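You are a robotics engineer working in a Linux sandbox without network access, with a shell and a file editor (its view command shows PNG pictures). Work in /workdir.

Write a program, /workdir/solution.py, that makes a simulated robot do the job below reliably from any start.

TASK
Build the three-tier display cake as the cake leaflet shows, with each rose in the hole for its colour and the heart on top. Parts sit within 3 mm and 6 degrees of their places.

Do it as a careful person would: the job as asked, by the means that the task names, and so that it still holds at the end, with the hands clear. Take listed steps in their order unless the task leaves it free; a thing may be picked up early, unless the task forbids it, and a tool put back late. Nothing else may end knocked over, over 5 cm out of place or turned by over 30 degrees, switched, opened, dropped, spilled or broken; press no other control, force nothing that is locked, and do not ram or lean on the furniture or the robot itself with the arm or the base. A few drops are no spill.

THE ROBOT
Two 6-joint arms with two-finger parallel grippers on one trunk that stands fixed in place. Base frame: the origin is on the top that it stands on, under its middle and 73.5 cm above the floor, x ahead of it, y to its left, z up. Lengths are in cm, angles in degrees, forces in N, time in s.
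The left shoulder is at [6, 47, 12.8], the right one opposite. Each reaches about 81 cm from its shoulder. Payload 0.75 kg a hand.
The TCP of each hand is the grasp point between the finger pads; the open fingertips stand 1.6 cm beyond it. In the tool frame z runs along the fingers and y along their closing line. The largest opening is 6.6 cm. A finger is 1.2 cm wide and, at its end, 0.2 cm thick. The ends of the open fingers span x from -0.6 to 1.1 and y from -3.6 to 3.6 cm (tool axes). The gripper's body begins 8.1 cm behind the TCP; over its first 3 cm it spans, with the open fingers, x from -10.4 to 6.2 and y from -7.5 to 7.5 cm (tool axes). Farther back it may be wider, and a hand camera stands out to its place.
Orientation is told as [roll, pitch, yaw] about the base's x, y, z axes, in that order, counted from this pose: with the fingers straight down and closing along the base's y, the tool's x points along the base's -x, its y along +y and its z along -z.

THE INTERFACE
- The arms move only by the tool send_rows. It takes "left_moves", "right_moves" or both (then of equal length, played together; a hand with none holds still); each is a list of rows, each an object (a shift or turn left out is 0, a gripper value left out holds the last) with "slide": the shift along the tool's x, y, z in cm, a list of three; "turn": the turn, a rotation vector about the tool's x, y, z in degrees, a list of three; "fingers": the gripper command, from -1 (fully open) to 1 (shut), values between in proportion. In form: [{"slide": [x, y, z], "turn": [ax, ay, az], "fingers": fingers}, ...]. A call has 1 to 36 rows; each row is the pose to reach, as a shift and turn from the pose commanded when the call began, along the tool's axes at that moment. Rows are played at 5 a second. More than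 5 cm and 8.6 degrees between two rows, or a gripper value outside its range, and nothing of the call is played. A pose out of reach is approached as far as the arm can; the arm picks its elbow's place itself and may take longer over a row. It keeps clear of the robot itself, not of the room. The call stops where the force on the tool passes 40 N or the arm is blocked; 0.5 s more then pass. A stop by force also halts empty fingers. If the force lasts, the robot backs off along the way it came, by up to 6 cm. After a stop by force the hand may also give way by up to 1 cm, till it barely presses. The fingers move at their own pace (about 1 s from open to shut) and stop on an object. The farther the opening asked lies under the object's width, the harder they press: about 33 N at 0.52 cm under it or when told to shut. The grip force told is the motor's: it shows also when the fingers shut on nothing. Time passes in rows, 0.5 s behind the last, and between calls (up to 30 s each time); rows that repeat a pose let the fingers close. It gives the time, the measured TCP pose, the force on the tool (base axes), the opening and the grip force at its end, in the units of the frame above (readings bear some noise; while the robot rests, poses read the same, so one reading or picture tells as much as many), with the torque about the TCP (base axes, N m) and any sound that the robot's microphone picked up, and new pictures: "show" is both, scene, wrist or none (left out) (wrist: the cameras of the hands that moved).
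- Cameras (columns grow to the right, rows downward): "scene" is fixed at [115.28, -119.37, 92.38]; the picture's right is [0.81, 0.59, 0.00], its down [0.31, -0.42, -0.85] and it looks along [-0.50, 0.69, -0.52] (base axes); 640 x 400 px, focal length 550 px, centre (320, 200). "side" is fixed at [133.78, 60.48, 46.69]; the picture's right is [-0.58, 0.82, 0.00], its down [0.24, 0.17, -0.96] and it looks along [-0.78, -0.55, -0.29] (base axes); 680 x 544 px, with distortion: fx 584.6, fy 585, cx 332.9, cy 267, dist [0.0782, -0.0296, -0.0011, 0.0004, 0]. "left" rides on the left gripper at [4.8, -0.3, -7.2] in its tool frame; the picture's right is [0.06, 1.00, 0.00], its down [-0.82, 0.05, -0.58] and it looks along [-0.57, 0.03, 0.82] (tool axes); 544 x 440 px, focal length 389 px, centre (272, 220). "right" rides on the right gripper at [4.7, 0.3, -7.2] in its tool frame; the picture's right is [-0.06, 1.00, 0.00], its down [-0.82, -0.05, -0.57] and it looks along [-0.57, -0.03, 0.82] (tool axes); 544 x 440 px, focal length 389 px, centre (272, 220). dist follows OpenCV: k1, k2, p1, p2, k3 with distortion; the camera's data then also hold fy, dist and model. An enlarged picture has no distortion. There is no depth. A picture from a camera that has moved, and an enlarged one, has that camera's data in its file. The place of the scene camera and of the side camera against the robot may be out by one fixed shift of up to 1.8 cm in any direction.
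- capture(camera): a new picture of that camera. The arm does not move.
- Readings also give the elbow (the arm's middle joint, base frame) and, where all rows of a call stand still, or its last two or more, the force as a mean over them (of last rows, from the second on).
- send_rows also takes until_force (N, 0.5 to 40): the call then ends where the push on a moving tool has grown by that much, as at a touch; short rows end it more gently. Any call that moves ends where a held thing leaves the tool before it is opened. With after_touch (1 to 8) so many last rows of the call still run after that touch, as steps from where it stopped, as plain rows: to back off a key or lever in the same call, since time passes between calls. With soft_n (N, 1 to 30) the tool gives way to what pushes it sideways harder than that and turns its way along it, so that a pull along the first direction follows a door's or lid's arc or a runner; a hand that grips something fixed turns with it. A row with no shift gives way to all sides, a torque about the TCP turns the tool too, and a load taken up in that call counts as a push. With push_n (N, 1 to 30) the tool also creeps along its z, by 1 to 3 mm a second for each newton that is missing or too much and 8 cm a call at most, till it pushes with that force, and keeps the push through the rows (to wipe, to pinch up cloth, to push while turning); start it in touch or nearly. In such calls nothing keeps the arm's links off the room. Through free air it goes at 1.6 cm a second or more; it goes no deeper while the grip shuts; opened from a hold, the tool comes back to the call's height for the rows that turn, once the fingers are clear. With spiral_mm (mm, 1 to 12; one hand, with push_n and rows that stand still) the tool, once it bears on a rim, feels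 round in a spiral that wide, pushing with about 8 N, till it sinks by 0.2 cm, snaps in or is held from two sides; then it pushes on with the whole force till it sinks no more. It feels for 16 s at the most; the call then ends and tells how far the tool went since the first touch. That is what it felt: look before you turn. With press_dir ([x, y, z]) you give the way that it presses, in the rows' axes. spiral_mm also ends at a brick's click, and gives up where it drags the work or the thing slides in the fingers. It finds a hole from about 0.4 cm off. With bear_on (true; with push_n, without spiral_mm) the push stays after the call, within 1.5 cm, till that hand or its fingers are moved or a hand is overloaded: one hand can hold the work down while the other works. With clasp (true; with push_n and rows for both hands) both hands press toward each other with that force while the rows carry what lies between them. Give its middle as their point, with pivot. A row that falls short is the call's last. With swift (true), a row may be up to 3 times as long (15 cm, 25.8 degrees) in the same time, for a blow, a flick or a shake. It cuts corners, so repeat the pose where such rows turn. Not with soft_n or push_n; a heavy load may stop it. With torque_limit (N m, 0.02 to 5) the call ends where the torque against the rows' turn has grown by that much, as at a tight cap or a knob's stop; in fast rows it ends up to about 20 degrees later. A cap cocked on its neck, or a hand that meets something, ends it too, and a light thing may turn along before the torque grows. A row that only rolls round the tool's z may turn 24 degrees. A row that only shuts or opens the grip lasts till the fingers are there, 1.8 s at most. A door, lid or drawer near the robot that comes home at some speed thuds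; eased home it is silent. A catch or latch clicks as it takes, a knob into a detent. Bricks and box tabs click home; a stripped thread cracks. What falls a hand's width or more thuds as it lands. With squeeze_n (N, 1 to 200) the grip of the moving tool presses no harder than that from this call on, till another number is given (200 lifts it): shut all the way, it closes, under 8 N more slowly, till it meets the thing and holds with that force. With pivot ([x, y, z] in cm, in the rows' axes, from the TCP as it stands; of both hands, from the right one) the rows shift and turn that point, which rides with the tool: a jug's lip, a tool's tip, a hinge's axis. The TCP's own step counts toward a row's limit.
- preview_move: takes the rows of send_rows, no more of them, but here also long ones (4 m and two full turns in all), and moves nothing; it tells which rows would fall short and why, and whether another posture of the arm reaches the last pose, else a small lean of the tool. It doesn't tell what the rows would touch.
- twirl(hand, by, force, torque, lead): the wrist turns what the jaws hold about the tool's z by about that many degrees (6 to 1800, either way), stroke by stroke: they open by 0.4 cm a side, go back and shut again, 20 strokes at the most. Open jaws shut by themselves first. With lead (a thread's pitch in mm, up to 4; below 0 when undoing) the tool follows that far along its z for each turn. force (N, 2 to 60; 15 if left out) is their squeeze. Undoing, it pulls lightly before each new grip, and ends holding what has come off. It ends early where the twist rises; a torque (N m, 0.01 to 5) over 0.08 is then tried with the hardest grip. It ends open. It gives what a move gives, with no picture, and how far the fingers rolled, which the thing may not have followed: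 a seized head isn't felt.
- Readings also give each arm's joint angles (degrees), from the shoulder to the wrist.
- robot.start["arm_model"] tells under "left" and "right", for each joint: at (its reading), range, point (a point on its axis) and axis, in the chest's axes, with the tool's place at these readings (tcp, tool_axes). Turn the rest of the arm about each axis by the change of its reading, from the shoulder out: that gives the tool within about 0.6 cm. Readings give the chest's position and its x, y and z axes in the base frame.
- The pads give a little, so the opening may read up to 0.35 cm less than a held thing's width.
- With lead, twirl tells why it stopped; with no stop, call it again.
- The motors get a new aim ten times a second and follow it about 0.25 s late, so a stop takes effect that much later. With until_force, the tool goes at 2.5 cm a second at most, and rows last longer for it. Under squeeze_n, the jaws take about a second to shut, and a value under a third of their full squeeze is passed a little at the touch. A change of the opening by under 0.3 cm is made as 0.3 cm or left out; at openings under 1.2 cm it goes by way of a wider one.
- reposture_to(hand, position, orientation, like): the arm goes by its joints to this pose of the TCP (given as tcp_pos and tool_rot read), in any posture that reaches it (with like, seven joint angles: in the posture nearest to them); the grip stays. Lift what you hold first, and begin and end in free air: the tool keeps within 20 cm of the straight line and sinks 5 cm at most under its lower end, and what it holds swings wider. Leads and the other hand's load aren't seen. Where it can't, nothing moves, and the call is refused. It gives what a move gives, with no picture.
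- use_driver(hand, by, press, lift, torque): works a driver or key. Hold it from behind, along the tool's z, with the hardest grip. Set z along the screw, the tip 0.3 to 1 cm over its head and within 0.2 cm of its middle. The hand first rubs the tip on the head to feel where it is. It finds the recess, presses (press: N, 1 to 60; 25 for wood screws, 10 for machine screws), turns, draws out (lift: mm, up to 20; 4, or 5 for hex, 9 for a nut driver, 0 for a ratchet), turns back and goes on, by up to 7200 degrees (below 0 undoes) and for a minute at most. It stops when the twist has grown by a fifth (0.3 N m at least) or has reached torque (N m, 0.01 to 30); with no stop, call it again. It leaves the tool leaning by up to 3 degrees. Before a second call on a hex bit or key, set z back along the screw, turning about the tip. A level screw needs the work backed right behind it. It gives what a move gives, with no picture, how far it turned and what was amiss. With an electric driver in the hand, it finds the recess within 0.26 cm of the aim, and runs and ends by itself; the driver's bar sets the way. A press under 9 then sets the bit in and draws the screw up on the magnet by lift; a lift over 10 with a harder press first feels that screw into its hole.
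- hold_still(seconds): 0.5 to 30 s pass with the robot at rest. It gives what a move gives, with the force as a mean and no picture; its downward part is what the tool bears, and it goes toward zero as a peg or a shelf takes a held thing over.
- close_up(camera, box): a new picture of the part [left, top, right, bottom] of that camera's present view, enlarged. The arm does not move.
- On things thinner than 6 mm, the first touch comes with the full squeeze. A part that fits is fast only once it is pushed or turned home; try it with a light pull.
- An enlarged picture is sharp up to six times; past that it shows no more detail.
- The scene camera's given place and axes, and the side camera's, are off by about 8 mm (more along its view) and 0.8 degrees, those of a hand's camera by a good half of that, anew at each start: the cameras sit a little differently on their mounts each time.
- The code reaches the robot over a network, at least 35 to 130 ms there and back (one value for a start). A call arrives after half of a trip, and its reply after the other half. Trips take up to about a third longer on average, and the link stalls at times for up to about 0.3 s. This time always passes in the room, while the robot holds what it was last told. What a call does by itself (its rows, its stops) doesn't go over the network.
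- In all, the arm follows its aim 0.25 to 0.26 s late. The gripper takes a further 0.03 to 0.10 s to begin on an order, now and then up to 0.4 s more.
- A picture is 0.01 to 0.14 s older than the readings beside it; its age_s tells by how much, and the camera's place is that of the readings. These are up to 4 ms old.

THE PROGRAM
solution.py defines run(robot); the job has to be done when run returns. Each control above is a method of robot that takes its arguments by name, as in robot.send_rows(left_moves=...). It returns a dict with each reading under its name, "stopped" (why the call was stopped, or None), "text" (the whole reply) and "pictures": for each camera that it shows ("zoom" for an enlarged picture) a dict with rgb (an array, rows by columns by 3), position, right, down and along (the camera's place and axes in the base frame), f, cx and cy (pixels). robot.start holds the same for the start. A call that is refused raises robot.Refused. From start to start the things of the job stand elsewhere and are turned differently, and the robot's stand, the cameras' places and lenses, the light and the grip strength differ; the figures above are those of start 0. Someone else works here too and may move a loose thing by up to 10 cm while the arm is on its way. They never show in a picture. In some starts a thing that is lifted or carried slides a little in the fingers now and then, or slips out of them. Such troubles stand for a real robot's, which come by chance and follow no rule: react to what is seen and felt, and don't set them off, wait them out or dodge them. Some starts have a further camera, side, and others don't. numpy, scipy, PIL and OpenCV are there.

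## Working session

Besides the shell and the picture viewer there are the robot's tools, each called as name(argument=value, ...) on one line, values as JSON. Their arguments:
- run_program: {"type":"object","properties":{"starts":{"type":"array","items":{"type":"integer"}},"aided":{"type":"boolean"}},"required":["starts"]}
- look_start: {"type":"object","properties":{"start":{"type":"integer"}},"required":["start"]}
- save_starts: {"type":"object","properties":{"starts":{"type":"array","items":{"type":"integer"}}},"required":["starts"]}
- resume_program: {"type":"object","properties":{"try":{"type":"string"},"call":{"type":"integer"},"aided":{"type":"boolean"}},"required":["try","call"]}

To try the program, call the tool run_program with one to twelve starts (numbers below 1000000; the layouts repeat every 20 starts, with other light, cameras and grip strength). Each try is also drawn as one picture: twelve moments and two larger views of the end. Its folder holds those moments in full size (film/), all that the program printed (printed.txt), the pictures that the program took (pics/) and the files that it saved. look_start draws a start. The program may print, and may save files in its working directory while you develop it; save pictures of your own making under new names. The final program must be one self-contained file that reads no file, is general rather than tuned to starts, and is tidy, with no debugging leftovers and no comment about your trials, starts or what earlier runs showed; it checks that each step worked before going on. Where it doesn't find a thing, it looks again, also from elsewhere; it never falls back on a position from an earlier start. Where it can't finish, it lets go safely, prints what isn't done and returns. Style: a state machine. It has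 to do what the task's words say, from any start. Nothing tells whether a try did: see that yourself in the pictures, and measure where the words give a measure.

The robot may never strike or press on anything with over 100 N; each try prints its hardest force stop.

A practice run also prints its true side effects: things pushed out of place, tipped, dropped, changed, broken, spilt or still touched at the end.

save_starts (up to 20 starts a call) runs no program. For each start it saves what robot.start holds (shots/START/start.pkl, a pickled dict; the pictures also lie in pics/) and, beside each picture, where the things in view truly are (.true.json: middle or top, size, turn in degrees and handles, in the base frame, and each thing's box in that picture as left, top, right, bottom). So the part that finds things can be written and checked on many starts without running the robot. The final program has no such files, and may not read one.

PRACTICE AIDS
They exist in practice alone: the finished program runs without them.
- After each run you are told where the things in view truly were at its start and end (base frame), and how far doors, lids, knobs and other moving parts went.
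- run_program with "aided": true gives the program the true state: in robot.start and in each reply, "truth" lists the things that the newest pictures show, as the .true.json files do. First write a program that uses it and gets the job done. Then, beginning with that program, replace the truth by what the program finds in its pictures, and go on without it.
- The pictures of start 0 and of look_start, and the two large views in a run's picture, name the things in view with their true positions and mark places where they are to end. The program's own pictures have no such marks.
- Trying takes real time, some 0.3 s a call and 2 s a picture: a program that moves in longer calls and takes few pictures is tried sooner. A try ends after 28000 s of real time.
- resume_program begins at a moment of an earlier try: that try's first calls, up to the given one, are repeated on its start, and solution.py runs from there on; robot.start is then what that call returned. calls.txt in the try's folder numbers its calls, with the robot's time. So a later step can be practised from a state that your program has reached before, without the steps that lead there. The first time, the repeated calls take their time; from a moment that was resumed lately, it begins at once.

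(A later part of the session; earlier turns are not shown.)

```bash
cd /workdir && cat src/00_head.py src/10_shapes.py src/20_kit.py src/30_views.py
```

```text
"""Builds the three-tier display cake as its leaflet shows.

Lengths are in cm and angles in degrees, unless a name says otherwise.  A pose is a 4 x 4 matrix.
"""
import base64
import itertools
import zlib

import cv2
import numpy as np
from scipy.spatial import ConvexHull
from scipy.spatial.transform import Rotation

cv2.setNumThreads(1)
UP = np.array([0.0, 0.0, 1.0])


# ---------------------------------------------------------------------------------------------- poses

def unit(v):
    v = np.asarray(v, float)
    return v / np.maximum(np.linalg.norm(v, axis=-1, keepdims=True), 1e-12)


def length(v):
    return np.linalg.norm(v, axis=-1)


def angle_between(a, b):
    return np.degrees(np.arccos(np.clip(np.sum(unit(a) * unit(b), -1), -1, 1)))


def wrap(angle, period=360.0):
    return (angle + period / 2) % period - period / 2


def bearing(v):
    v = np.asarray(v)
    return np.degrees(np.arctan2(v[..., 1], v[..., 0]))


def heading(angle):
    a = np.radians(angle)
    return np.stack([np.cos(a), np.sin(a), 0 * a], -1)


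def spin(axis, angle):
    """Rotation matrices about the x, y or z axis (0, 1, 2)."""
    a = np.radians(angle)
    i, j = (axis + 1) % 3, (axis + 2) % 3
    m = np.zeros(np.shape(a) + (3, 3))
    m[..., axis, axis] = 1
    m[..., i, i] = m[..., j, j] = np.cos(a)
    m[..., j, i] = np.sin(a)
    m[..., i, j] = -np.sin(a)
    return m


def turn(rotvec):
    return Rotation.from_rotvec(rotvec, degrees=True).as_matrix()


def turn_of(rot):
    return Rotation.from_matrix(rot).as_rotvec(degrees=True)


def turn_onto(a, b):
    """The shortest rotation that takes direction a to direction b."""
    axis = np.cross(unit(a), unit(b))
    if length(axis) < 1e-9:
        axis = np.cross(a, [0.6, 0.8, 0.1])
    return turn(unit(axis) * angle_between(a, b))


def pose(position=(0, 0, 0), rot=np.eye(3)):
    position, rot = np.asarray(position, float), np.asarray(rot, float)
    m = np.zeros(np.broadcast_shapes(position.shape[:-1], rot.shape[:-2]) + (4, 4))
    m[..., :3, :3], m[..., :3, 3], m[..., 3, 3] = rot, position, 1
    return m


def inverse(m):
    rot = np.swapaxes(m[..., :3, :3], -1, -2)
    return pose(-np.einsum("...ij,...j->...i", rot, m[..., :3, 3]), rot)


def apply(m, points):
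    """Points (n, 3) or one point, moved by one pose or by each of several."""
    points = np.asarray(points, float)
    if points.ndim == 1:
        return m[..., :3, :3] @ points + m[..., :3, 3]
    return points @ np.swapaxes(m[..., :3, :3], -1, -2) + m[..., None, :3, 3]


def nudged(m, step, about=None):
    """The pose shifted by step[:3] and turned by step[3:] about a point (base axes)."""
    about = m[:3, 3] if about is None else about
    rot = turn(step[3:])
    return pose(about + step[:3] + rot @ (m[:3, 3] - about), rot @ m[:3, :3])


def gap(a, b, about=None):
    """The step that nudged() needs to take pose a to pose b."""
    about = a[:3, 3] if about is None else about
    move = b @ inverse(a)
    return np.r_[apply(move, about) - about, turn_of(move[:3, :3])]


def raised(m, shift):
    m = np.array(m)
    m[..., :3, 3] += shift
    return m


# ---------------------------------------------------------------------------------------------- shapes

(OTHER, MAT, RACK, BORE, ICING, TRIM, PLATE, FOOT, KNOB, SOCKET, RED_RING, PINK_RING, YELLOW_RING,
 PILLAR, SPIGOT, CAP, RED, PINK, YELLOW, STEM, HEART, PIN, FINGER, LEAFLET) = range(24)
LABEL_COUNT = 24
NOTHING = -1


class Shape:
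    """A rigid thing made of turned profiles and convex blocks whose surfaces carry labels.

    A profile is (x, y, [(z, radius, label of the band up to the next point), ...]); a block is
    (corners, label).  For clearance the thing counts as its blocks and its drums (x, y, z0, z1, radius).
    """

    def __init__(self, profiles=(), blocks=(), drums=()):
        bands, rims, corners = [], [], []
        for x, y, points in profiles:
            rims += [(x, y, z, r) for z, r, _ in points if r > 0]
            for (z0, r0, label), (z1, r1, _) in zip(points, points[1:]):
                bands.append((x, y, z0, r0, z1 if abs(z1 - z0) > 1e-3 else z0 + 1e-3, r1, label))
        self.bands, self.rims = np.array(bands).reshape(-1, 7), np.array(rims).reshape(-1, 4)
        self.drums = np.array(drums, float).reshape(-1, 5)
        self.blocks, edges = [], []
        for points, label in blocks:
            points = np.array(points, float)
            hull = ConvexHull(points)
            self.blocks.append((np.unique(hull.equations.round(7), axis=0), label))
            corners.append(points)
            for face, neighbours in enumerate(hull.neighbors):
                for k, other in enumerate(neighbours):
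                    if other > face and hull.equations[face, :3] @ hull.equations[other, :3] < 0.999:
                        edges.append(points[np.delete(hull.simplices[face], k)])
        self.edges = np.array(edges).reshape(-1, 2, 3)
        circle = heading(np.arange(0, 360, 30))
        corners += [np.array([x, y, z]) + r * circle for x, y, z, r in self.rims]
        self.corners = np.vstack(corners)
        self.middle = (self.corners.min(0) + self.corners.max(0)) / 2
        self.half = np.ptp(self.corners, axis=0) / 2
        self.radius = length(self.corners - self.middle).max()
        self.labels = sorted({int(b) for b in self.bands[:, 6]} | {label for _, label in self.blocks})

    def cast(self, origin, rays):
        """How far each ray goes till it meets the shape, and the label that it meets."""
        far, label = np.full(len(rays), np.inf), np.full(len(rays), NOTHING)
        if len(self.bands):
            x, y, z0, r0, z1, r1, names = self.bands.T
            slope = (r1 - r0) / (z1 - z0)
            ox, oy, r = origin[0] - x, origin[1] - y, r0 + slope * (origin[2] - z0)
            dx, dy, dz = rays.T[:, :, None]
            a = dx * dx + dy * dy - (slope * dz) ** 2
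            b = ox * dx + oy * dy - r * slope * dz
            with np.errstate(invalid="ignore", divide="ignore"):
                root = np.sqrt(b * b - a * (ox * ox + oy * oy - r * r))
                for t in ((-b - root) / a, (-b + root) / a):
                    z = origin[2] + t * dz
                    t = np.where((t > 0) & ((z - z0) * (z - z1) <= 0), t, np.inf)
                    first, nearest = t.argmin(1), t.min(1)
                    label = np.where(nearest < far, names[first].astype(int), label)
                    far = np.minimum(far, nearest)
        for planes, name in self.blocks:
            rate = rays @ planes[:, :3].T
            t = -(planes[:, :3] @ origin + planes[:, 3]) / np.where(rate == 0, 1e-12, rate)
            enter = np.where(rate < 0, t, -np.inf).max(1)
            hit = (enter > 0) & (enter < np.where(rate >= 0, t, np.inf).min(1)) & (enter < far)
            far, label = np.where(hit, enter, far), np.where(hit, name, label)
        return far, label

    def curves(self, eye, spacing):
        """Points and tangents on all the curves that can be an outline as seen from the eye."""
        points, tangents = [], []
        for x, y, z, r in self.rims:
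            count = int(np.clip(2 * np.pi * r / spacing, 10, 72))
            out = heading((np.arange(count) + 0.37) * 360 / count)
            points.append(np.array([x, y, z]) + r * out)
            tangents.append(out[:, [1, 0, 2]] * [-1, 1, 0])
        lines = list(self.edges)
        for x, y, z0, r0, z1, r1, _ in self.bands:
            to_eye = eye - (x, y, z0)
            cosine = (r0 + (r1 - r0) / (z1 - z0) * to_eye[2]) / max(length(to_eye[:2]), 1e-9)
            if abs(cosine) < 1 and abs(z1 - z0) > 0.01:
                for out in heading(bearing(to_eye) + np.degrees(np.arccos(cosine)) * np.array([1, -1])):
                    lines.append((np.array([x, y, z0]) + r0 * out, np.array([x, y, z1]) + r1 * out))
        for a, b in lines:
            count = int(np.clip(length(b - a) / spacing, 1, 60))
            points.append(a + (b - a) * ((np.arange(count) + 0.5) / count)[:, None])
            tangents.append(np.tile(unit(b - a), (count, 1)))
        return np.vstack(points), np.vstack(tangents)

    def distance(self, points, within):
        """The distance of points from the shape, below 0 inside it.  Beyond `within` it is only a lower bound."""
        result = length(np.maximum(np.abs(points - self.middle) - self.half, 0))
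        near = result < within
        points = points[near]
        nearest = np.full(len(points), np.inf)
        for x, y, z0, z1, r in self.drums:
            out = np.hypot(points[:, 0] - x, points[:, 1] - y) - r
            above = np.abs(points[:, 2] - (z0 + z1) / 2) - (z1 - z0) / 2
            beyond = np.hypot(np.maximum(out, 0), np.maximum(above, 0))
            nearest = np.minimum(nearest, beyond + np.minimum(np.maximum(out, above), 0))
        for planes, _ in self.blocks:
            nearest = np.minimum(nearest, (planes[:, :3] @ points.T + planes[:, 3:]).max(0))
        result[near] = nearest
        return result


def box(xs, ys, zs):
    return list(itertools.product(xs, ys, zs))


def disc(x, y, z, radius, label):
    return x, y, [(z + 0.004, radius, label), (z + 0.004, 0, None)]


def three(radius, first):
    """Three places round a circle."""
    return radius * heading(first + np.array([0, 120, 240]))


class Body:
    """A thing of some kind at a pose."""

    def __init__(self, kind, at):
        self.kind, self.shape, self.at = kind, SHAPES[kind], at

    @property
    def middle(self):
        return apply(self.at, self.shape.middle)

    @property
    def axis(self):
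        return self.at[:3, 2]

    def cast(self, origin, rays):
        far, label = np.full(len(rays), np.inf), np.full(len(rays), NOTHING)
        to_middle = self.middle - origin
        near = to_middle @ to_middle - (rays @ to_middle) ** 2 < (1.05 * self.shape.radius) ** 2
        if near.any():
            far[near], label[near] = self.shape.cast(apply(inverse(self.at), origin), rays[near] @ self.at[:3, :3])
        return far, label

    def distance(self, points, within=np.inf):
        return self.shape.distance((points - self.at[:3, 3]) @ self.at[:3, :3], within)


def cast_all(bodies, origin, rays):
    """For each ray the distance, the label and the index of the first body that it meets."""
    far, label, index = np.full(len(rays), np.inf), np.full(len(rays), NOTHING), np.full(len(rays), -1)
    for i, body in enumerate(bodies):
        t, name = body.cast(origin, rays)
        hit = t < far
        far[hit], label[hit], index[hit] = t[hit], name[hit], i
    return far, label, index


# ---------------------------------------------------------------------------------------------- the kit
# Every part has its origin at its lowest point as it stands in the cake, and its z axis upward.

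BOARD_TOP = 1.2
RACKS = [  # x, y, half width, half length, top, radius of the bores, their offsets along y
    (-6.3, -27.4, 1.51, 7.75, 3.1, 0.6, (-6, 0, 6)),
    (-0.35, -27.4, 1.51, 7.75, 3.1, 0.6, (-6, 0, 6)),
    (6.1, -27.4, 1.21, 7.76, 2.96, 0.35, (-6, 0, 6)),
    (12.56, -27.4, 1.21, 7.76, 2.96, 0.35, (-6, 0, 6)),
    (7.54, 27.48, 1.21, 7.76, 2.96, 0.35, (-6, 0, 6)),
    (14.04, 27.47, 1.4, 1.4, 3.2, 0.35, (0,))]
MAT_X, MAT_Y = (-9.86, 20.71), (-37.1, 37.1)
TIER_TOP = {"bottom": 5.8, "middle": 5.08, "top": 4.37}
KNOB_TOP = {"middle": 7.25, "top": 6.75}
HOLES = {  # the holes in a tier for each kind of part
    "bottom": {"pillar": three(4.6, 180), "red": three(7.6, 180), "pink": three(7.6, 0)},
    "middle": {"pillar": three(2.9, 180), "yellow": three(4.4, 0)},
    "top": {}}
RINGS = {"pillar": (0.79, SOCKET), "red": (0.75, RED_RING), "pink": (0.75, PINK_RING), "yellow": (0.75, YELLOW_RING)}


def board_shape():
    rim = np.array([-0.7, 0.7])
    blocks = [(box(MAT_X + rim, MAT_Y + rim, (0, BOARD_TOP - 0.01)), OTHER),
              (box(MAT_X, MAT_Y, (BOARD_TOP - 0.01, BOARD_TOP)), MAT)]
    bores = []
    for x, y, wide, long, top, radius, offsets in RACKS:
        blocks.append((box((x - wide, x + wide), (y - long, y + long), (BOARD_TOP, top)), RACK))
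        bores += [disc(x, y + offset, top, radius, BORE) for offset in offsets]
    return Shape(bores, blocks)


def leaflet_shape():
    sheet = [(x + d, y, z) for x, z in ((0, 0), (-13.53, 27.02)) for d in (0, -0.3) for y in (-20.95, 20.95)]
    return Shape(blocks=[(sheet, LEAFLET), (box((-19.02, 0), (-20.95, 20.95), (0, 0.1)), LEAFLET)])


def tier_shape(name, icing, plate, plate_top, ribbon_top, below=None):
    top, under = TIER_TOP[name], 0.72 if below else 0
    profiles = [(0, 0, [
        (under, 0, PLATE), (under, plate - (0.25 if below else 0), PLATE), (plate_top - 0.1, plate, PLATE),
        (plate_top, plate, PLATE), (plate_top, icing + 0.28, TRIM), (plate_top + 0.3, icing + 0.28, TRIM),
        (plate_top + 0.45, icing + 0.02, TRIM), (ribbon_top, icing + 0.02, ICING), (top - 0.39, icing, ICING),
        (top - 0.11, icing - 0.11, ICING), (top, icing - 0.39, ICING), (top, 0, None)])]
    drums = [(0, 0, under, plate_top + 0.3, plate), (0, 0, plate_top, top, icing)]
    for kind, holes in HOLES[name].items():
        profiles += [disc(x, y, top, *RINGS[kind]) for x, y, _ in holes]
    if below:
        knob = KNOB_TOP[name]
        profiles += [(0, 0, [(top, 0.85, KNOB), (knob, 0.85, KNOB), (knob, 0, None)]), disc(0, 0, knob, 0.3, BORE)]
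        profiles += [(x, y, [(0, 0, FOOT), (0, 0.83, FOOT), (under, 0.93, None)]) for x, y, _ in HOLES[below]["pillar"]]
        drums += [(0, 0, top, knob, 0.85)] + [(x, y, 0, under, 0.93) for x, y, _ in HOLES[below]["pillar"]]
    return Shape(profiles, drums=drums)


def pillar_shape():
    return Shape([(0, 0, [
        (0, 0, SPIGOT), (0, 0.39, SPIGOT), (0.38, 0.54, SPIGOT), (1.75, 0.54, PILLAR), (1.75, 0.97, PILLAR),
        (2.11, 0.97, PILLAR), (2.47, 0.77, PILLAR), (5.33, 0.7, PILLAR), (5.5, 0.97, PILLAR), (5.67, 0.97, PILLAR),
        (5.67, 0.6, CAP), (6.04, 0.6, CAP), (6.5, 0.29, CAP), (6.5, 0, None)])],
        drums=[(0, 0, 0, 6.5, 0.55), (0, 0, 1.8, 5.75, 0.97)])


def rose_shape(colour):
    return Shape([(0, 0, [
        (0, 0, STEM), (0, 0.09, STEM), (0.43, 0.27, STEM), (1.64, 0.27, STEM), (1.64, 0.62, STEM),
        (1.96, 1.06, colour), (2.35, 1.23, colour), (3.05, 1.31, colour), (3.41, 0.93, colour), (3.68, 0.4, colour),
        (3.68, 0, None)])], drums=[(0, 0, 0, 1.7, 0.3), (0, 0, 1.65, 3.7, 0.75), (0, 0, 2.0, 3.35, 1.3)])


def heart_shape():
    lobe = (1.1, 5, 0) + 1.13 * heading(np.arange(-25, 151, 25))
    half = [(-0.1, 2.47), (0.1, 2.47), (1.5, 3.73), *lobe[:, :2]]
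    pin = [(0, 0, PIN), (0, 0.12, PIN), (0.4, 0.28, PIN), (1.79, 0.28, PIN), (1.79, 0.69, PIN), (2.05, 0.69, PIN),
           (2.67, 0.33, PIN), (2.67, 0, None)]
    halves = [([(x, side * y, z) for y, z in half for x in (-0.31, 0.31)], HEART) for side in (1, -1)]
    return Shape([(0, 0, pin)], halves, [(0, 0, 0, 1.8, 0.3), (0, 0, 1.8, 2.7, 0.7)])


def finger_shape(side):
    """A finger in the tool's axes, as it stands when the gripper is shut."""
    wedge = box((-0, 0.99), (0, side * 0.16), (1.6,)) + box((-2.23, 2.21), (side * 0.61, side * 2.9), (-4.55,))
    section = (1.76, -4.91, 0) + 1.05 * heading(np.array([-100, -60, -20, 10, 35, 60, 100, 180]))
    return Shape(blocks=[(wedge, FINGER), ([(x, side * y, z) for x, z, _ in section for y in (0.5, 4)], FINGER)])


SHAPES = {
    "board": board_shape(), "leaflet": leaflet_shape(), "pillar": pillar_shape(), "heart": heart_shape(),
    "bottom": tier_shape("bottom", 9.19, 10.49, 0.88, 2.14),
    "middle": tier_shape("middle", 5.8, 6.37, 0.97, 2.43, below="bottom"),
    "top": tier_shape("top", 3.72, 4.16, 0.97, 2.41, below="middle"),
    "red": rose_shape(RED), "pink": rose_shape(PINK), "yellow": rose_shape(YELLOW),
    "finger+": finger_shape(1), "finger-": finger_shape(-1)}

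# ---------------------------------------------------------------------------------------------- pictures

class View:
    """A picture, with the pose of its camera (axes: right, down, along)."""

    def __init__(self, picture):
        axes = np.column_stack([picture["right"], picture["down"], picture["along"]])
        self.at = pose(picture["position"], Rotation.from_matrix(axes).as_matrix())
        self.f, self.centre = picture["f"], np.array([picture["cx"], picture["cy"]]) - 0.5
        self.rgb = np.asarray(picture["rgb"])
        self.size = np.array(self.rgb.shape[1::-1])
        self.fingers = []
        self.chances = None

    @property
    def eye(self):
        return self.at[:3, 3]

    def local(self, points):
        return (points - self.eye) @ self.at[:3, :3]

    def project(self, points):
        p = self.local(points)
        return p[..., :2] / np.maximum(p[..., 2:], 1e-3) * self.f + self.centre

    def rays(self, pixels):
        flat = (np.asarray(pixels, float) - self.centre) / self.f
        return unit(np.concatenate([flat, np.ones(flat.shape[:-1] + (1,))], -1)) @ self.at[:3, :3].T

    def shows(self, points, border=0):
        pixels = self.project(points)
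        inside = ((pixels >= border) & (pixels <= self.size - 1 - border)).all(-1)
        return inside & (self.local(points)[..., 2] > 1)

    def screens(self):
        """The camera's own fingers."""
        return [Body(kind, self.at @ at) for kind, at in self.fingers]


class Outline:
    """Points on a body where the label changes in a view, with the normals in the picture."""

    def __init__(self, body, view, others=(), spacing=5.0):
        eye = apply(inverse(body.at), view.eye)
        away = max(length(eye - body.shape.middle), 0.6 * body.shape.radius)
        own, tangents = body.shape.curves(eye, spacing * away / view.f)
        seen = view.shows(apply(body.at, own), 2)
        own, tangents = own[seen], tangents[seen]
        points = apply(body.at, own)
        pixels = view.project(points)
        normals = unit(view.project(apply(body.at, own + 1e-3 * tangents)) - pixels)[:, ::-1] * [1, -1]
        sides = body.cast(view.eye, view.rays(np.vstack([pixels - 0.25 * normals, pixels + 0.25 * normals])))[1]
        sides = np.where(sides == OTHER, NOTHING, sides).reshape(2, -1)
        normals[sides[0] < sides[1]] *= -1
        keep = sides[0] != sides[1]
        screens = [other for other in others if other is not body] + view.screens()
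        if keep.any() and screens:
            count, away = keep.sum(), length(points[keep] - view.eye)
            near = np.vstack([pixels[keep] - 2 * normals[keep], pixels[keep] + 2 * normals[keep]])
            far = cast_all(screens, view.eye, view.rays(near))[0].reshape(2, count)
            keep[keep] = far.min(0) > away - 0.15 - 0.015 * away
        self.body, self.view = body, view
        self.own, self.normals = own[keep], normals[keep]
        self.inner, self.outer = sides.max(0)[keep], sides.min(0)[keep]
        self.pixels = pixels[keep]
        self.found, self.weight = self.pixels, np.zeros(len(self.own))

    def misfit(self):
        """The points, how far each lies from its edge (px), and how that changes as it moves."""
        points = apply(self.body.at, self.own)
        view = self.view
        p = view.local(points)
        error = ((view.project(points) - self.found) * self.normals).sum(1)
        sideways = (self.normals * p[:, :2]).sum(1) / p[:, 2]
        rate = np.column_stack([self.normals, -sideways]) * (view.f / p[:, 2:]) @ view.at[:3, :3].T
        return points, error, rate


def step_rates(points, rate, about):
    """How the misfit changes with a step (as in nudged) of the points about a centre."""
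    return np.hstack([rate, np.radians(np.cross(points - about, rate))])
```

```bash
cd /workdir && cat src/50_reach.py src/55_misreading.py src/60_arm.py exp/rec.py exp/collect.py
```

```text
# ---------------------------------------------------------------------------------------------- reach and clearance

SHOULDERS = {"left": np.array([6.0, 47.0, 12.8]), "right": np.array([6.0, -47.0, 12.8])}
UPPER_ARM, FOREARM, WRIST_TO_TCP, ELBOW_BEND = 30.594, 30.0, 20.0, 11.31
JOINT_LOW, JOINT_HIGH = np.array([-130, -90, 19, -170, 7, -170]), np.array([130, 68, 165, 170, 123, 170])
JOINT_RESERVE = np.array([5, 3, 9, 8, 6, 8])
FINGERS_DOWN = np.diag([-1.0, 1.0, -1.0])
CAMERA_IN_TOOL, CAMERA_LOOKS = np.array([4.75, 0, -7.2]), unit([-0.57, 0, 0.82])
FULL_OPENING = 6.6


def links(shoulder, q):
    """The elbow, the wrist and the tool's pose for joint angles."""
    q = np.moveaxis(np.asarray(q, float), -1, 0)
    waist = spin(2, q[0])
    forearm = waist @ spin(1, q[1] + q[2])
    rot = forearm @ spin(2, q[3]) @ spin(1, q[4]) @ spin(2, q[5])
    elbow = shoulder + UPPER_ARM * (waist @ spin(1, q[1] + ELBOW_BEND))[..., 2]
    wrist = elbow + FOREARM * forearm[..., 2]
    return elbow, wrist, pose(wrist + WRIST_TO_TCP * rot[..., 2], rot)


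def joints_for(shoulder, tool):
    """The joint angles for tool poses; beyond its reach the arm comes out straight."""
    w = tool[..., :3, 3] - WRIST_TO_TCP * tool[..., :3, 2] - shoulder
    far = np.clip(length(w), 1, UPPER_ARM + FOREARM - 1e-6)
    bend = np.degrees(np.arccos((far ** 2 - UPPER_ARM ** 2 - FOREARM ** 2) / (2 * UPPER_ARM * FOREARM)))
    lean = np.degrees(np.arctan2(length(w[..., :2]), w[..., 2])
                      - np.arccos((far ** 2 + UPPER_ARM ** 2 - FOREARM ** 2) / (2 * UPPER_ARM * far)))
    m = np.swapaxes(spin(2, bearing(w)) @ spin(1, lean + bend), -1, -2) @ tool[..., :3, :3]
    return np.stack([bearing(w), lean - ELBOW_BEND, bend + ELBOW_BEND, bearing(m[..., 2]), angle_between(m[..., 2], UP),
                     bearing(m[..., 2, :] * [-1, 1, 1])], -1)


def spare_travel(q):
    """How far the joints are from their limits, in units of the reserve that a plan should keep."""
    return (np.minimum(q - JOINT_LOW, JOINT_HIGH - q) / JOINT_RESERVE).min(-1)


def tool_rot(azimuth, tilt, roll=0.0):
    """The fingers lean from straight down toward an azimuth; with no roll the camera is under the hand."""
    return spin(2, azimuth) @ spin(1, -np.asarray(tilt)) @ FINGERS_DOWN @ spin(2, roll)


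def finger_balls(opening):
    """Balls (x, y, z, radius in the tool's axes) that cover the two fingers."""
    balls = []
    for back in (0, 0.5, 1.1, 1.8, 2.7, 3.7, 4.8, 6.0):
        xs = np.linspace(0.05 - 0.36 * back, 0.95 + 0.2 * back, 3)
        ys = (0.05,) if back == 0 else (0.05 + 0.1 * back, 0.12 + 0.44 * back)
        balls += [(x, side * (opening / 2 + y), 1.55 - back, 0.05) for x in xs for y in ys for side in (1, -1)]
    return np.array(balls)


def palm_balls(opening):
    """Balls that cover the rest of the hand."""
    balls = [(x, side * (opening / 2 + y), z, 1.2) for x, z in ((1.9, -5.3), (-1.3, -5.6), (1.5, -7.4)) for y in (1.6, 3.0)
             for side in (1, -1)]
    balls += [(x, y, -9.7, 1.9) for x in (-0.7, 1.0) for y in np.linspace(-6, 6, 7)]
    balls += [(5.2, 0, -8.0, 1.3), (4.0, 0, -10.0, 1.2), (-5.0, 0, -13.0, 2.2)]
    balls += [(x, y, z, 1.4) for x, z in ((-9.3, -11.0), (-7.9, -10.0), (-6.6, -9.1), (-7.4, -12.5)) for y in (-1.1, 1.1)]
    return np.array(balls + [(0, 0, z, 3.8) for z in (-13.5, -16.5, -20)])


def body_balls(kind):
    """Balls that cover a part, in its own axes."""
    shape = SHAPES[kind]
    balls = []
    for x, y, z0, z1, r in shape.drums:
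        if r < 1.5:
            inset = min(r, (z1 - z0) / 2)
            balls += [(x, y, z, r) for z in np.linspace(z0 + inset, z1 - inset, int((z1 - z0) / r) + 1)]
        else:
            balls += [(*(r * out[:2]), z, 0.1) for out in heading(np.arange(0, 360, 15)) for z in (z0, z1)]
    if shape.blocks:
        balls += [(*corner, 0.05) for corner in shape.edges[::3, 0]]
    return np.array(balls)


def moved_balls(at, balls):
    points = apply(at, balls[:, :3])
    return np.concatenate([points, np.broadcast_to(balls[:, 3:], points.shape[:-1] + (1,))], -1)


def clearance(balls, bodies, enough=3.0):
    """For each set of balls the least gap to the table, the arms' bases and the bodies, up to `enough`."""
    points, radii = balls[..., :3], balls[..., 3]
    least = points[..., 2] - radii
    for shoulder in SHOULDERS.values():
        out = length(points[..., :2] - shoulder[:2])
        least = np.minimum(least, np.maximum(out - 11, points[..., 2] - 18) - radii)
    least = np.minimum(least.min(-1), enough)
    middles = (points.max(-2) + points.min(-2)) / 2
    spans = (length(points - middles[..., None, :]) + radii).max(-1)
    for body in bodies:
        near = (length(middles - body.middle) - spans - body.shape.radius < least) & (least > -0.3)
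        if near.any():
            gaps = body.distance(points[near], enough + radii[near]) - radii[near]
            least[near] = np.minimum(least[near], gaps.min(-1))
    return least

class Misreading:
    def __init__(self, shoulder):
        self.shoulder = shoulder

    def at(self, q):
        return np.zeros(np.shape(q))

    def true_pose(self, q):
        return links(self.shoulder, q)[2]

# ---------------------------------------------------------------------------------------------- the arms

FRICTION_LAG = np.array([0.30, 0.62, 0.40, 0.15, 0.17, 0.30])  # how far each joint trails its aim when it moves


class Interrupted(Exception):
    """A move ended early, or what was to be done can't go on as planned."""


class Arm:
    """One arm.  `q` are the joints as read, `aim` the joints as commanded, `tool` is where the hand truly is."""

    def __init__(self, robot, side):
        self.robot, self.side, self.shoulder = robot, side, SHOULDERS[side]
        self.misreading = Misreading(self.shoulder)
        self.held = None
        self.note(robot.start)
        self.aim, self.aim_known = self.q - self.sag(self.q), False
        self.opening_asked = FULL_OPENING

    def note(self, reply):
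        rot = Rotation.from_euler("xyz", reply[self.side + "_tool_rot"], degrees=True).as_matrix() @ FINGERS_DOWN
        self.q = joints_for(self.shoulder, pose(reply[self.side + "_tcp_pos"], rot))
        self.opening = reply[self.side + "_gripper_width"]
        self.force = np.array(reply[self.side + "_ft_force"])
        return reply

    @property
    def tool(self):
        return self.tool_at(self.q)

    def tool_at(self, q):
        return self.misreading.true_pose(q)

    def joints_for(self, tool):
        q = joints_for(self.shoulder, tool)
        for _ in range(2):
            error = self.misreading.at(q)
            q = joints_for(self.shoulder, pose(tool[..., :3, 3] - error[..., :3], turn(-error[..., 3:]) @ tool[..., :3, :3]))
        return q

    def balls(self, q, opening):
        """Balls that cover the hand and the forearm at these joints."""
        elbow, wrist, _ = links(self.shoulder, q)
        along = wrist[..., None, :] + (elbow - wrist)[..., None, :] * np.linspace(0.15, 1, 7)[:, None]
        forearm = np.concatenate([along, np.full(along.shape[:-1] + (1,), 3.8)], -1)
        return np.concatenate([moved_balls(self.tool_at(q), palm_balls(opening)), forearm], -2)

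    def sag(self, q):
        """How far the joints give under the arm's weight."""
        upper, fore = np.sin(np.radians([q[1] + ELBOW_BEND, q[1] + q[2]]))
        out, sideways, _ = spin(2, -q[0]) @ links(self.shoulder, q)[2][:3, 2]
        return np.array([0, 0.6 + upper - 0.2 * out, 0.55 + 0.3 * out, -0.55 * sideways * fore, 0.05, 0])

    def take_known_aim(self, tool):
        """Goes to a pose by the joints, which also tells what pose later rows are counted from."""
        self.aim = joints_for(self.shoulder, tool)
        orientation = Rotation.from_matrix(tool[:3, :3] @ FINGERS_DOWN).as_euler("xyz", degrees=True)
        sign = -1 if self.side == "left" else 1
        like = np.insert(self.aim * [sign, 1, 1, sign, 1, sign], 2, 0)
        self.note(self.robot.reposture_to(hand=self.side, position=tool[:3, 3].tolist(), orientation=orientation.tolist(),
                                          like=like.tolist()))
        self.aim_known = True

    def send(self, aims, pace=1.0, rest=0, **options):
        """Plays joint aims as rows; a pace under 1 makes the rows shorter."""
        rows = []
        for start, end in zip([self.aim] + list(aims), aims):
            tools = links(self.shoulder, np.linspace(start, end, 9))[2]
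            way = length(np.diff(tools[:, :3, 3], axis=0)).max() * 8 / 4.2
            swing = length(turn_of(np.swapaxes(tools[:-1, :3, :3], 1, 2) @ tools[1:, :3, :3])).max() * 8 / 8.0
            count = int(max(way, swing, np.abs(end - start).max() / 12) / pace) + 1
            rows += list(np.linspace(start, end, count + 1)[1:])
        rows += [rows[-1]] * rest
        show = options.pop("show", "none")
        while rows:
            now, rows = rows[:22], rows[22:]
            steps = inverse(links(self.shoulder, self.aim)[2]) @ links(self.shoulder, now)[2]
            fingers = float(np.clip(1 - 2 * self.opening_asked / FULL_OPENING, -1, 1))
            moves = [{"slide": s[:3, 3].tolist(), "turn": turn_of(s[:3, :3]).tolist(), "fingers": fingers} for s in steps]
            reply = self.note(self.robot.send_rows(**{self.side + "_moves": moves}, show="none" if rows else show, **options))
            self.aim = now[-1]
            if reply["stopped"]:
                self.aim, self.aim_known = self.q - self.sag(self.q), False
                raise Interrupted(f"the {self.side} arm was stopped: {reply['stopped']}")
        return reply

    def follow(self, path, **options):
        """Moves through joint angles, aiming ahead for the joints' weight and friction."""
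        aims = [end - self.sag(end) + FRICTION_LAG * np.clip((end - start) / 0.3, -1, 1)
                for start, end in zip([self.q] + list(path), path)]
        return self.send(aims, **options)

    def gaps(self, q, bodies, opening, enough):
        """The least gap of the arm, and of what it holds, to the bodies at each set of joints."""
        tools = self.tool_at(q)
        balls = [self.balls(q, opening), moved_balls(tools, finger_balls(opening)[::3])]
        if self.held:
            balls.append(moved_balls(tools @ self.held.in_hand, body_balls(self.held.kind)))
        return clearance(np.concatenate(balls, -2), [body for body in bodies if body is not self.held], enough)

    def route(self, goal, bodies, margin=2.5):
        """Joint angles that lead clear of the bodies to the goal, or None."""
        opening = max(self.opening, self.opening_asked)
        ends = np.array([self.q, goal])
        end_places, end_gaps = self.tool_at(ends)[:, :3, 3], self.gaps(ends, bodies, opening, margin)

        def is_free(start, end):
            q = np.linspace(start, end, int(np.abs((end - start) * [1, 1, 0.8, 0.4, 0.4, 0.25]).max() / 1.5) + 3)
            tools = self.tool_at(q)
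            needed = (end_gaps - 0.15 + 0.3 * length(tools[:, None, :3, 3] - end_places)).min(1)
            if self.held and self.held.kind in KNOB_TOP and angle_between((tools @ self.held.in_hand)[:, :3, 2], UP).max() > 35:
                return False
            return (self.gaps(q, bodies, opening, margin) >= np.minimum(needed, margin - 0.01)).all()

        if is_free(*ends):
            return [goal]
        lifted = []
        for q, other in (ends, ends[::-1]):
            tool = self.tool_at(q)
            inward = -heading(q[0])
            options = self.joints_for(np.array([raised(tool, rise * UP + back * inward) for rise, back in (
                (3, 0), (6, 0), (6, 3), (10, 2), (15, 5), (21, 8), (28, 12))]))
            lifted.append([q] + [option for option in options if spare_travel(option) > 0 and is_free(q, option)])
        random = np.random.default_rng(0)
        paths = [[a, b] for a in lifted[0] for b in lifted[1]]
        paths += [[a, (a + b) / 2 - [0, up, 0, 0, 0, 0], b] for a, b in paths for up in (10, 25)]
        paths.sort(key=lambda p: np.abs(np.diff([self.q, *p, goal], axis=0)).max(1).sum())
        for _ in range(120):
            a, b = (options[random.integers(len(options))] for options in lifted)
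            via = (a + b) / 2 + random.normal([0, -15, 0, 0, 0, 0], [25, 15, 20, 30, 25, 30])
            paths += [[a, via, b]] if spare_travel(via) > 0 else []
        for path in paths:
            if all(is_free(a, b) for a, b in zip(path, path[1:])):
                path = [self.q, *path, goal]
                return [b for a, b in zip(path, path[1:]) if np.abs(a - b).max() > 1e-6]
        return None

import pickle, time, traceback
LOG=[]
class Recorder:
    def __init__(s,robot): s.robot=robot; s.start=robot.start; s.Refused=robot.Refused; s.n=0; s.keep('start',{},robot.start)
    def keep(s,name,k,r):
        d={a:b for a,b in r.items() if a not in('pictures',)}
        d['pictures']={c:{a:b for a,b in p.items() if a!='rgb'} for c,p in r.get('pictures',{}).items()}
        d.update(call=name,args=k,n=s.n,cpu=time.process_time()); LOG.append(d)
    def __getattr__(s,name):
        def f(**k):
            s.n+=1; r=getattr(s.robot,name)(**k); s.keep(name,k,r); return r
        return f
def save(): pickle.dump(LOG,open('log.pkl','wb'))

KIND={'bottom tier':'bottom','middle tier':'middle','pillar':'pillar','red rose':'red','pink rose':'pink','yellow rose':'yellow'}
def main(robot):
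    seed=int(abs(robot.start['pictures']['scene']['position'][0])*1000); rng=np.random.default_rng(seed)
    arms={s:Arm(robot,s) for s in('left','right')}
    for s,a in arms.items():
        m=1 if s=='left' else -1
        a.take_known_aim(pose([38,40*m,30],tool_rot(-15*m,0)))
    r=robot.capture(camera='scene'); T=r['truth']; T=T['things'] if isinstance(T,dict) else T
    SHAPES['slab']=Shape(blocks=[(box((22,72),(3,50),(0,8.6)),OTHER)]); SHAPES['mat']=Shape(blocks=[(box((31,70),(-41,41),(0,3.3)),OTHER)])
    SHAPES['lump']=Shape(blocks=[(box((-3,3),(-3,3),(-5,3.4)),OTHER)]); SHAPES['wall']=Shape(blocks=[([(x,y,z) for x,z in((0,0),(32,0),(19,28),(0,28)) for y in(-23,29)],OTHER)])
    B=[Body(k,np.eye(4)) for k in('slab','mat','wall')]; targets=[]
    for t in T:
        k=KIND[t['name']]; c=np.array(t['centre']); targets.append(c)
        B.append(Body('bottom',pose(c-[0,0,2.9])) if k=='bottom' else Body('lump',pose(c)))
        if k=='bottom': cake=c
        if k=='middle': mid=c
    def zoom(name,P,half):
        c=robot.start['pictures'][name]; v=View(c); u,w=v.project(np.array(P,float)); h=min(half*v.f/length(P-v.eye),v.size[1]/2-1); k=h*v.size[0]/v.size[1]
        u=np.clip(u,k,v.size[0]-k); w=np.clip(w,h,v.size[1]-h); robot.close_up(camera=name,box=[int(u-k),int(w-h),int(u+k),int(w+h)])
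    for y in(-27,0,27): zoom('scene',[47,y,2],17)
    if 'side' in robot.start['pictures']:
        for P,h in(([47,-25,2],18),([47,25,2],18),(mid,9),(targets[rng.integers(len(targets))],9)): zoom('side',P,h)
    for s,a in arms.items():
        m=1 if s=='left' else -1; mine=[c for c in targets if c[1]*m>-9]
        if s=='left': mine+=[np.array(p) for p in([36,35,4],[58,28,2],[52,30,2],[60,15,2],mid,mid)]
        a.follow([a.joints_for(pose([45,47*m,22],tool_rot(0,5)))])
        for w in(.8,2.2,4.2): a.opening_asked=w; a.send([a.aim],rest=5,show='wrist')
        for n in range(21):
            N=3000
            if n<8: tg=np.array([rng.uniform(38,58),m*rng.uniform(8,36),2.]); far=rng.uniform(22,38); el=rng.uniform(45,90,N)
            elif n<11: tg=(cake if n==8 or s=='right' else mid)+rng.normal(0,2,3)+[0,0,3]; far=rng.uniform(13,26); el=rng.uniform(3,60,N)
            else: tg=mine[rng.integers(len(mine))]; far=rng.uniform(11,22); el=rng.uniform(3,rng.choice([30,45,80]),N)
            az=rng.uniform(-180,180,N); eye=tg+far*rng.uniform(1,1.25,(N,1))*(heading(az)*np.cos(np.radians(el))[:,None]+np.sin(np.radians(el))[:,None]*UP)
            look=unit(unit(tg-eye)+rng.normal(0,.13,(N,3))); roll=np.where(rng.random(N)<.7,rng.normal(0,25,N),rng.uniform(-180,180,N))
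            R=tool_rot(bearing(look),angle_between(look,-UP),roll)@spin(1,35)
            tools=pose(eye-R@CAMERA_IN_TOOL,R); Q=a.joints_for(tools)
            ok=(spare_travel(Q)>1)&(tools[:,1,3]*m>-6)&(tools[:,0,3]<72)&(np.abs(tools[:,1,3])<58)&(np.abs(Q[:,3])<120); Q=Q[ok][:300]
            if not len(Q): continue
            a.opening_asked=float(rng.choice([6.6,6.6,4.5,3.5,2.5,1.5]))
            Q=Q[a.gaps(Q,B,6.6,3.)>2.][:6]
            for q in sorted(Q,key=lambda q:np.abs(q-a.q).max()):
                path=a.route(q,B,3.)
                if path is None: continue
                a.follow(path,rest=2,show='wrist')
                if n in(9,13,17): zoom('scene',tg+[0,0,3],rng.uniform(7,12))
                break
        a.opening_asked=6.6
        a.follow(a.route(a.joints_for(pose([30,58*m,30],tool_rot(15*m,0))),B,3.))
    robot.capture(camera='scene')
def run(robot):
    try: main(Recorder(robot))
    except Exception: traceback.print_exc()
    save(); print('cpu',time.process_time(),'calls',len(LOG))
```

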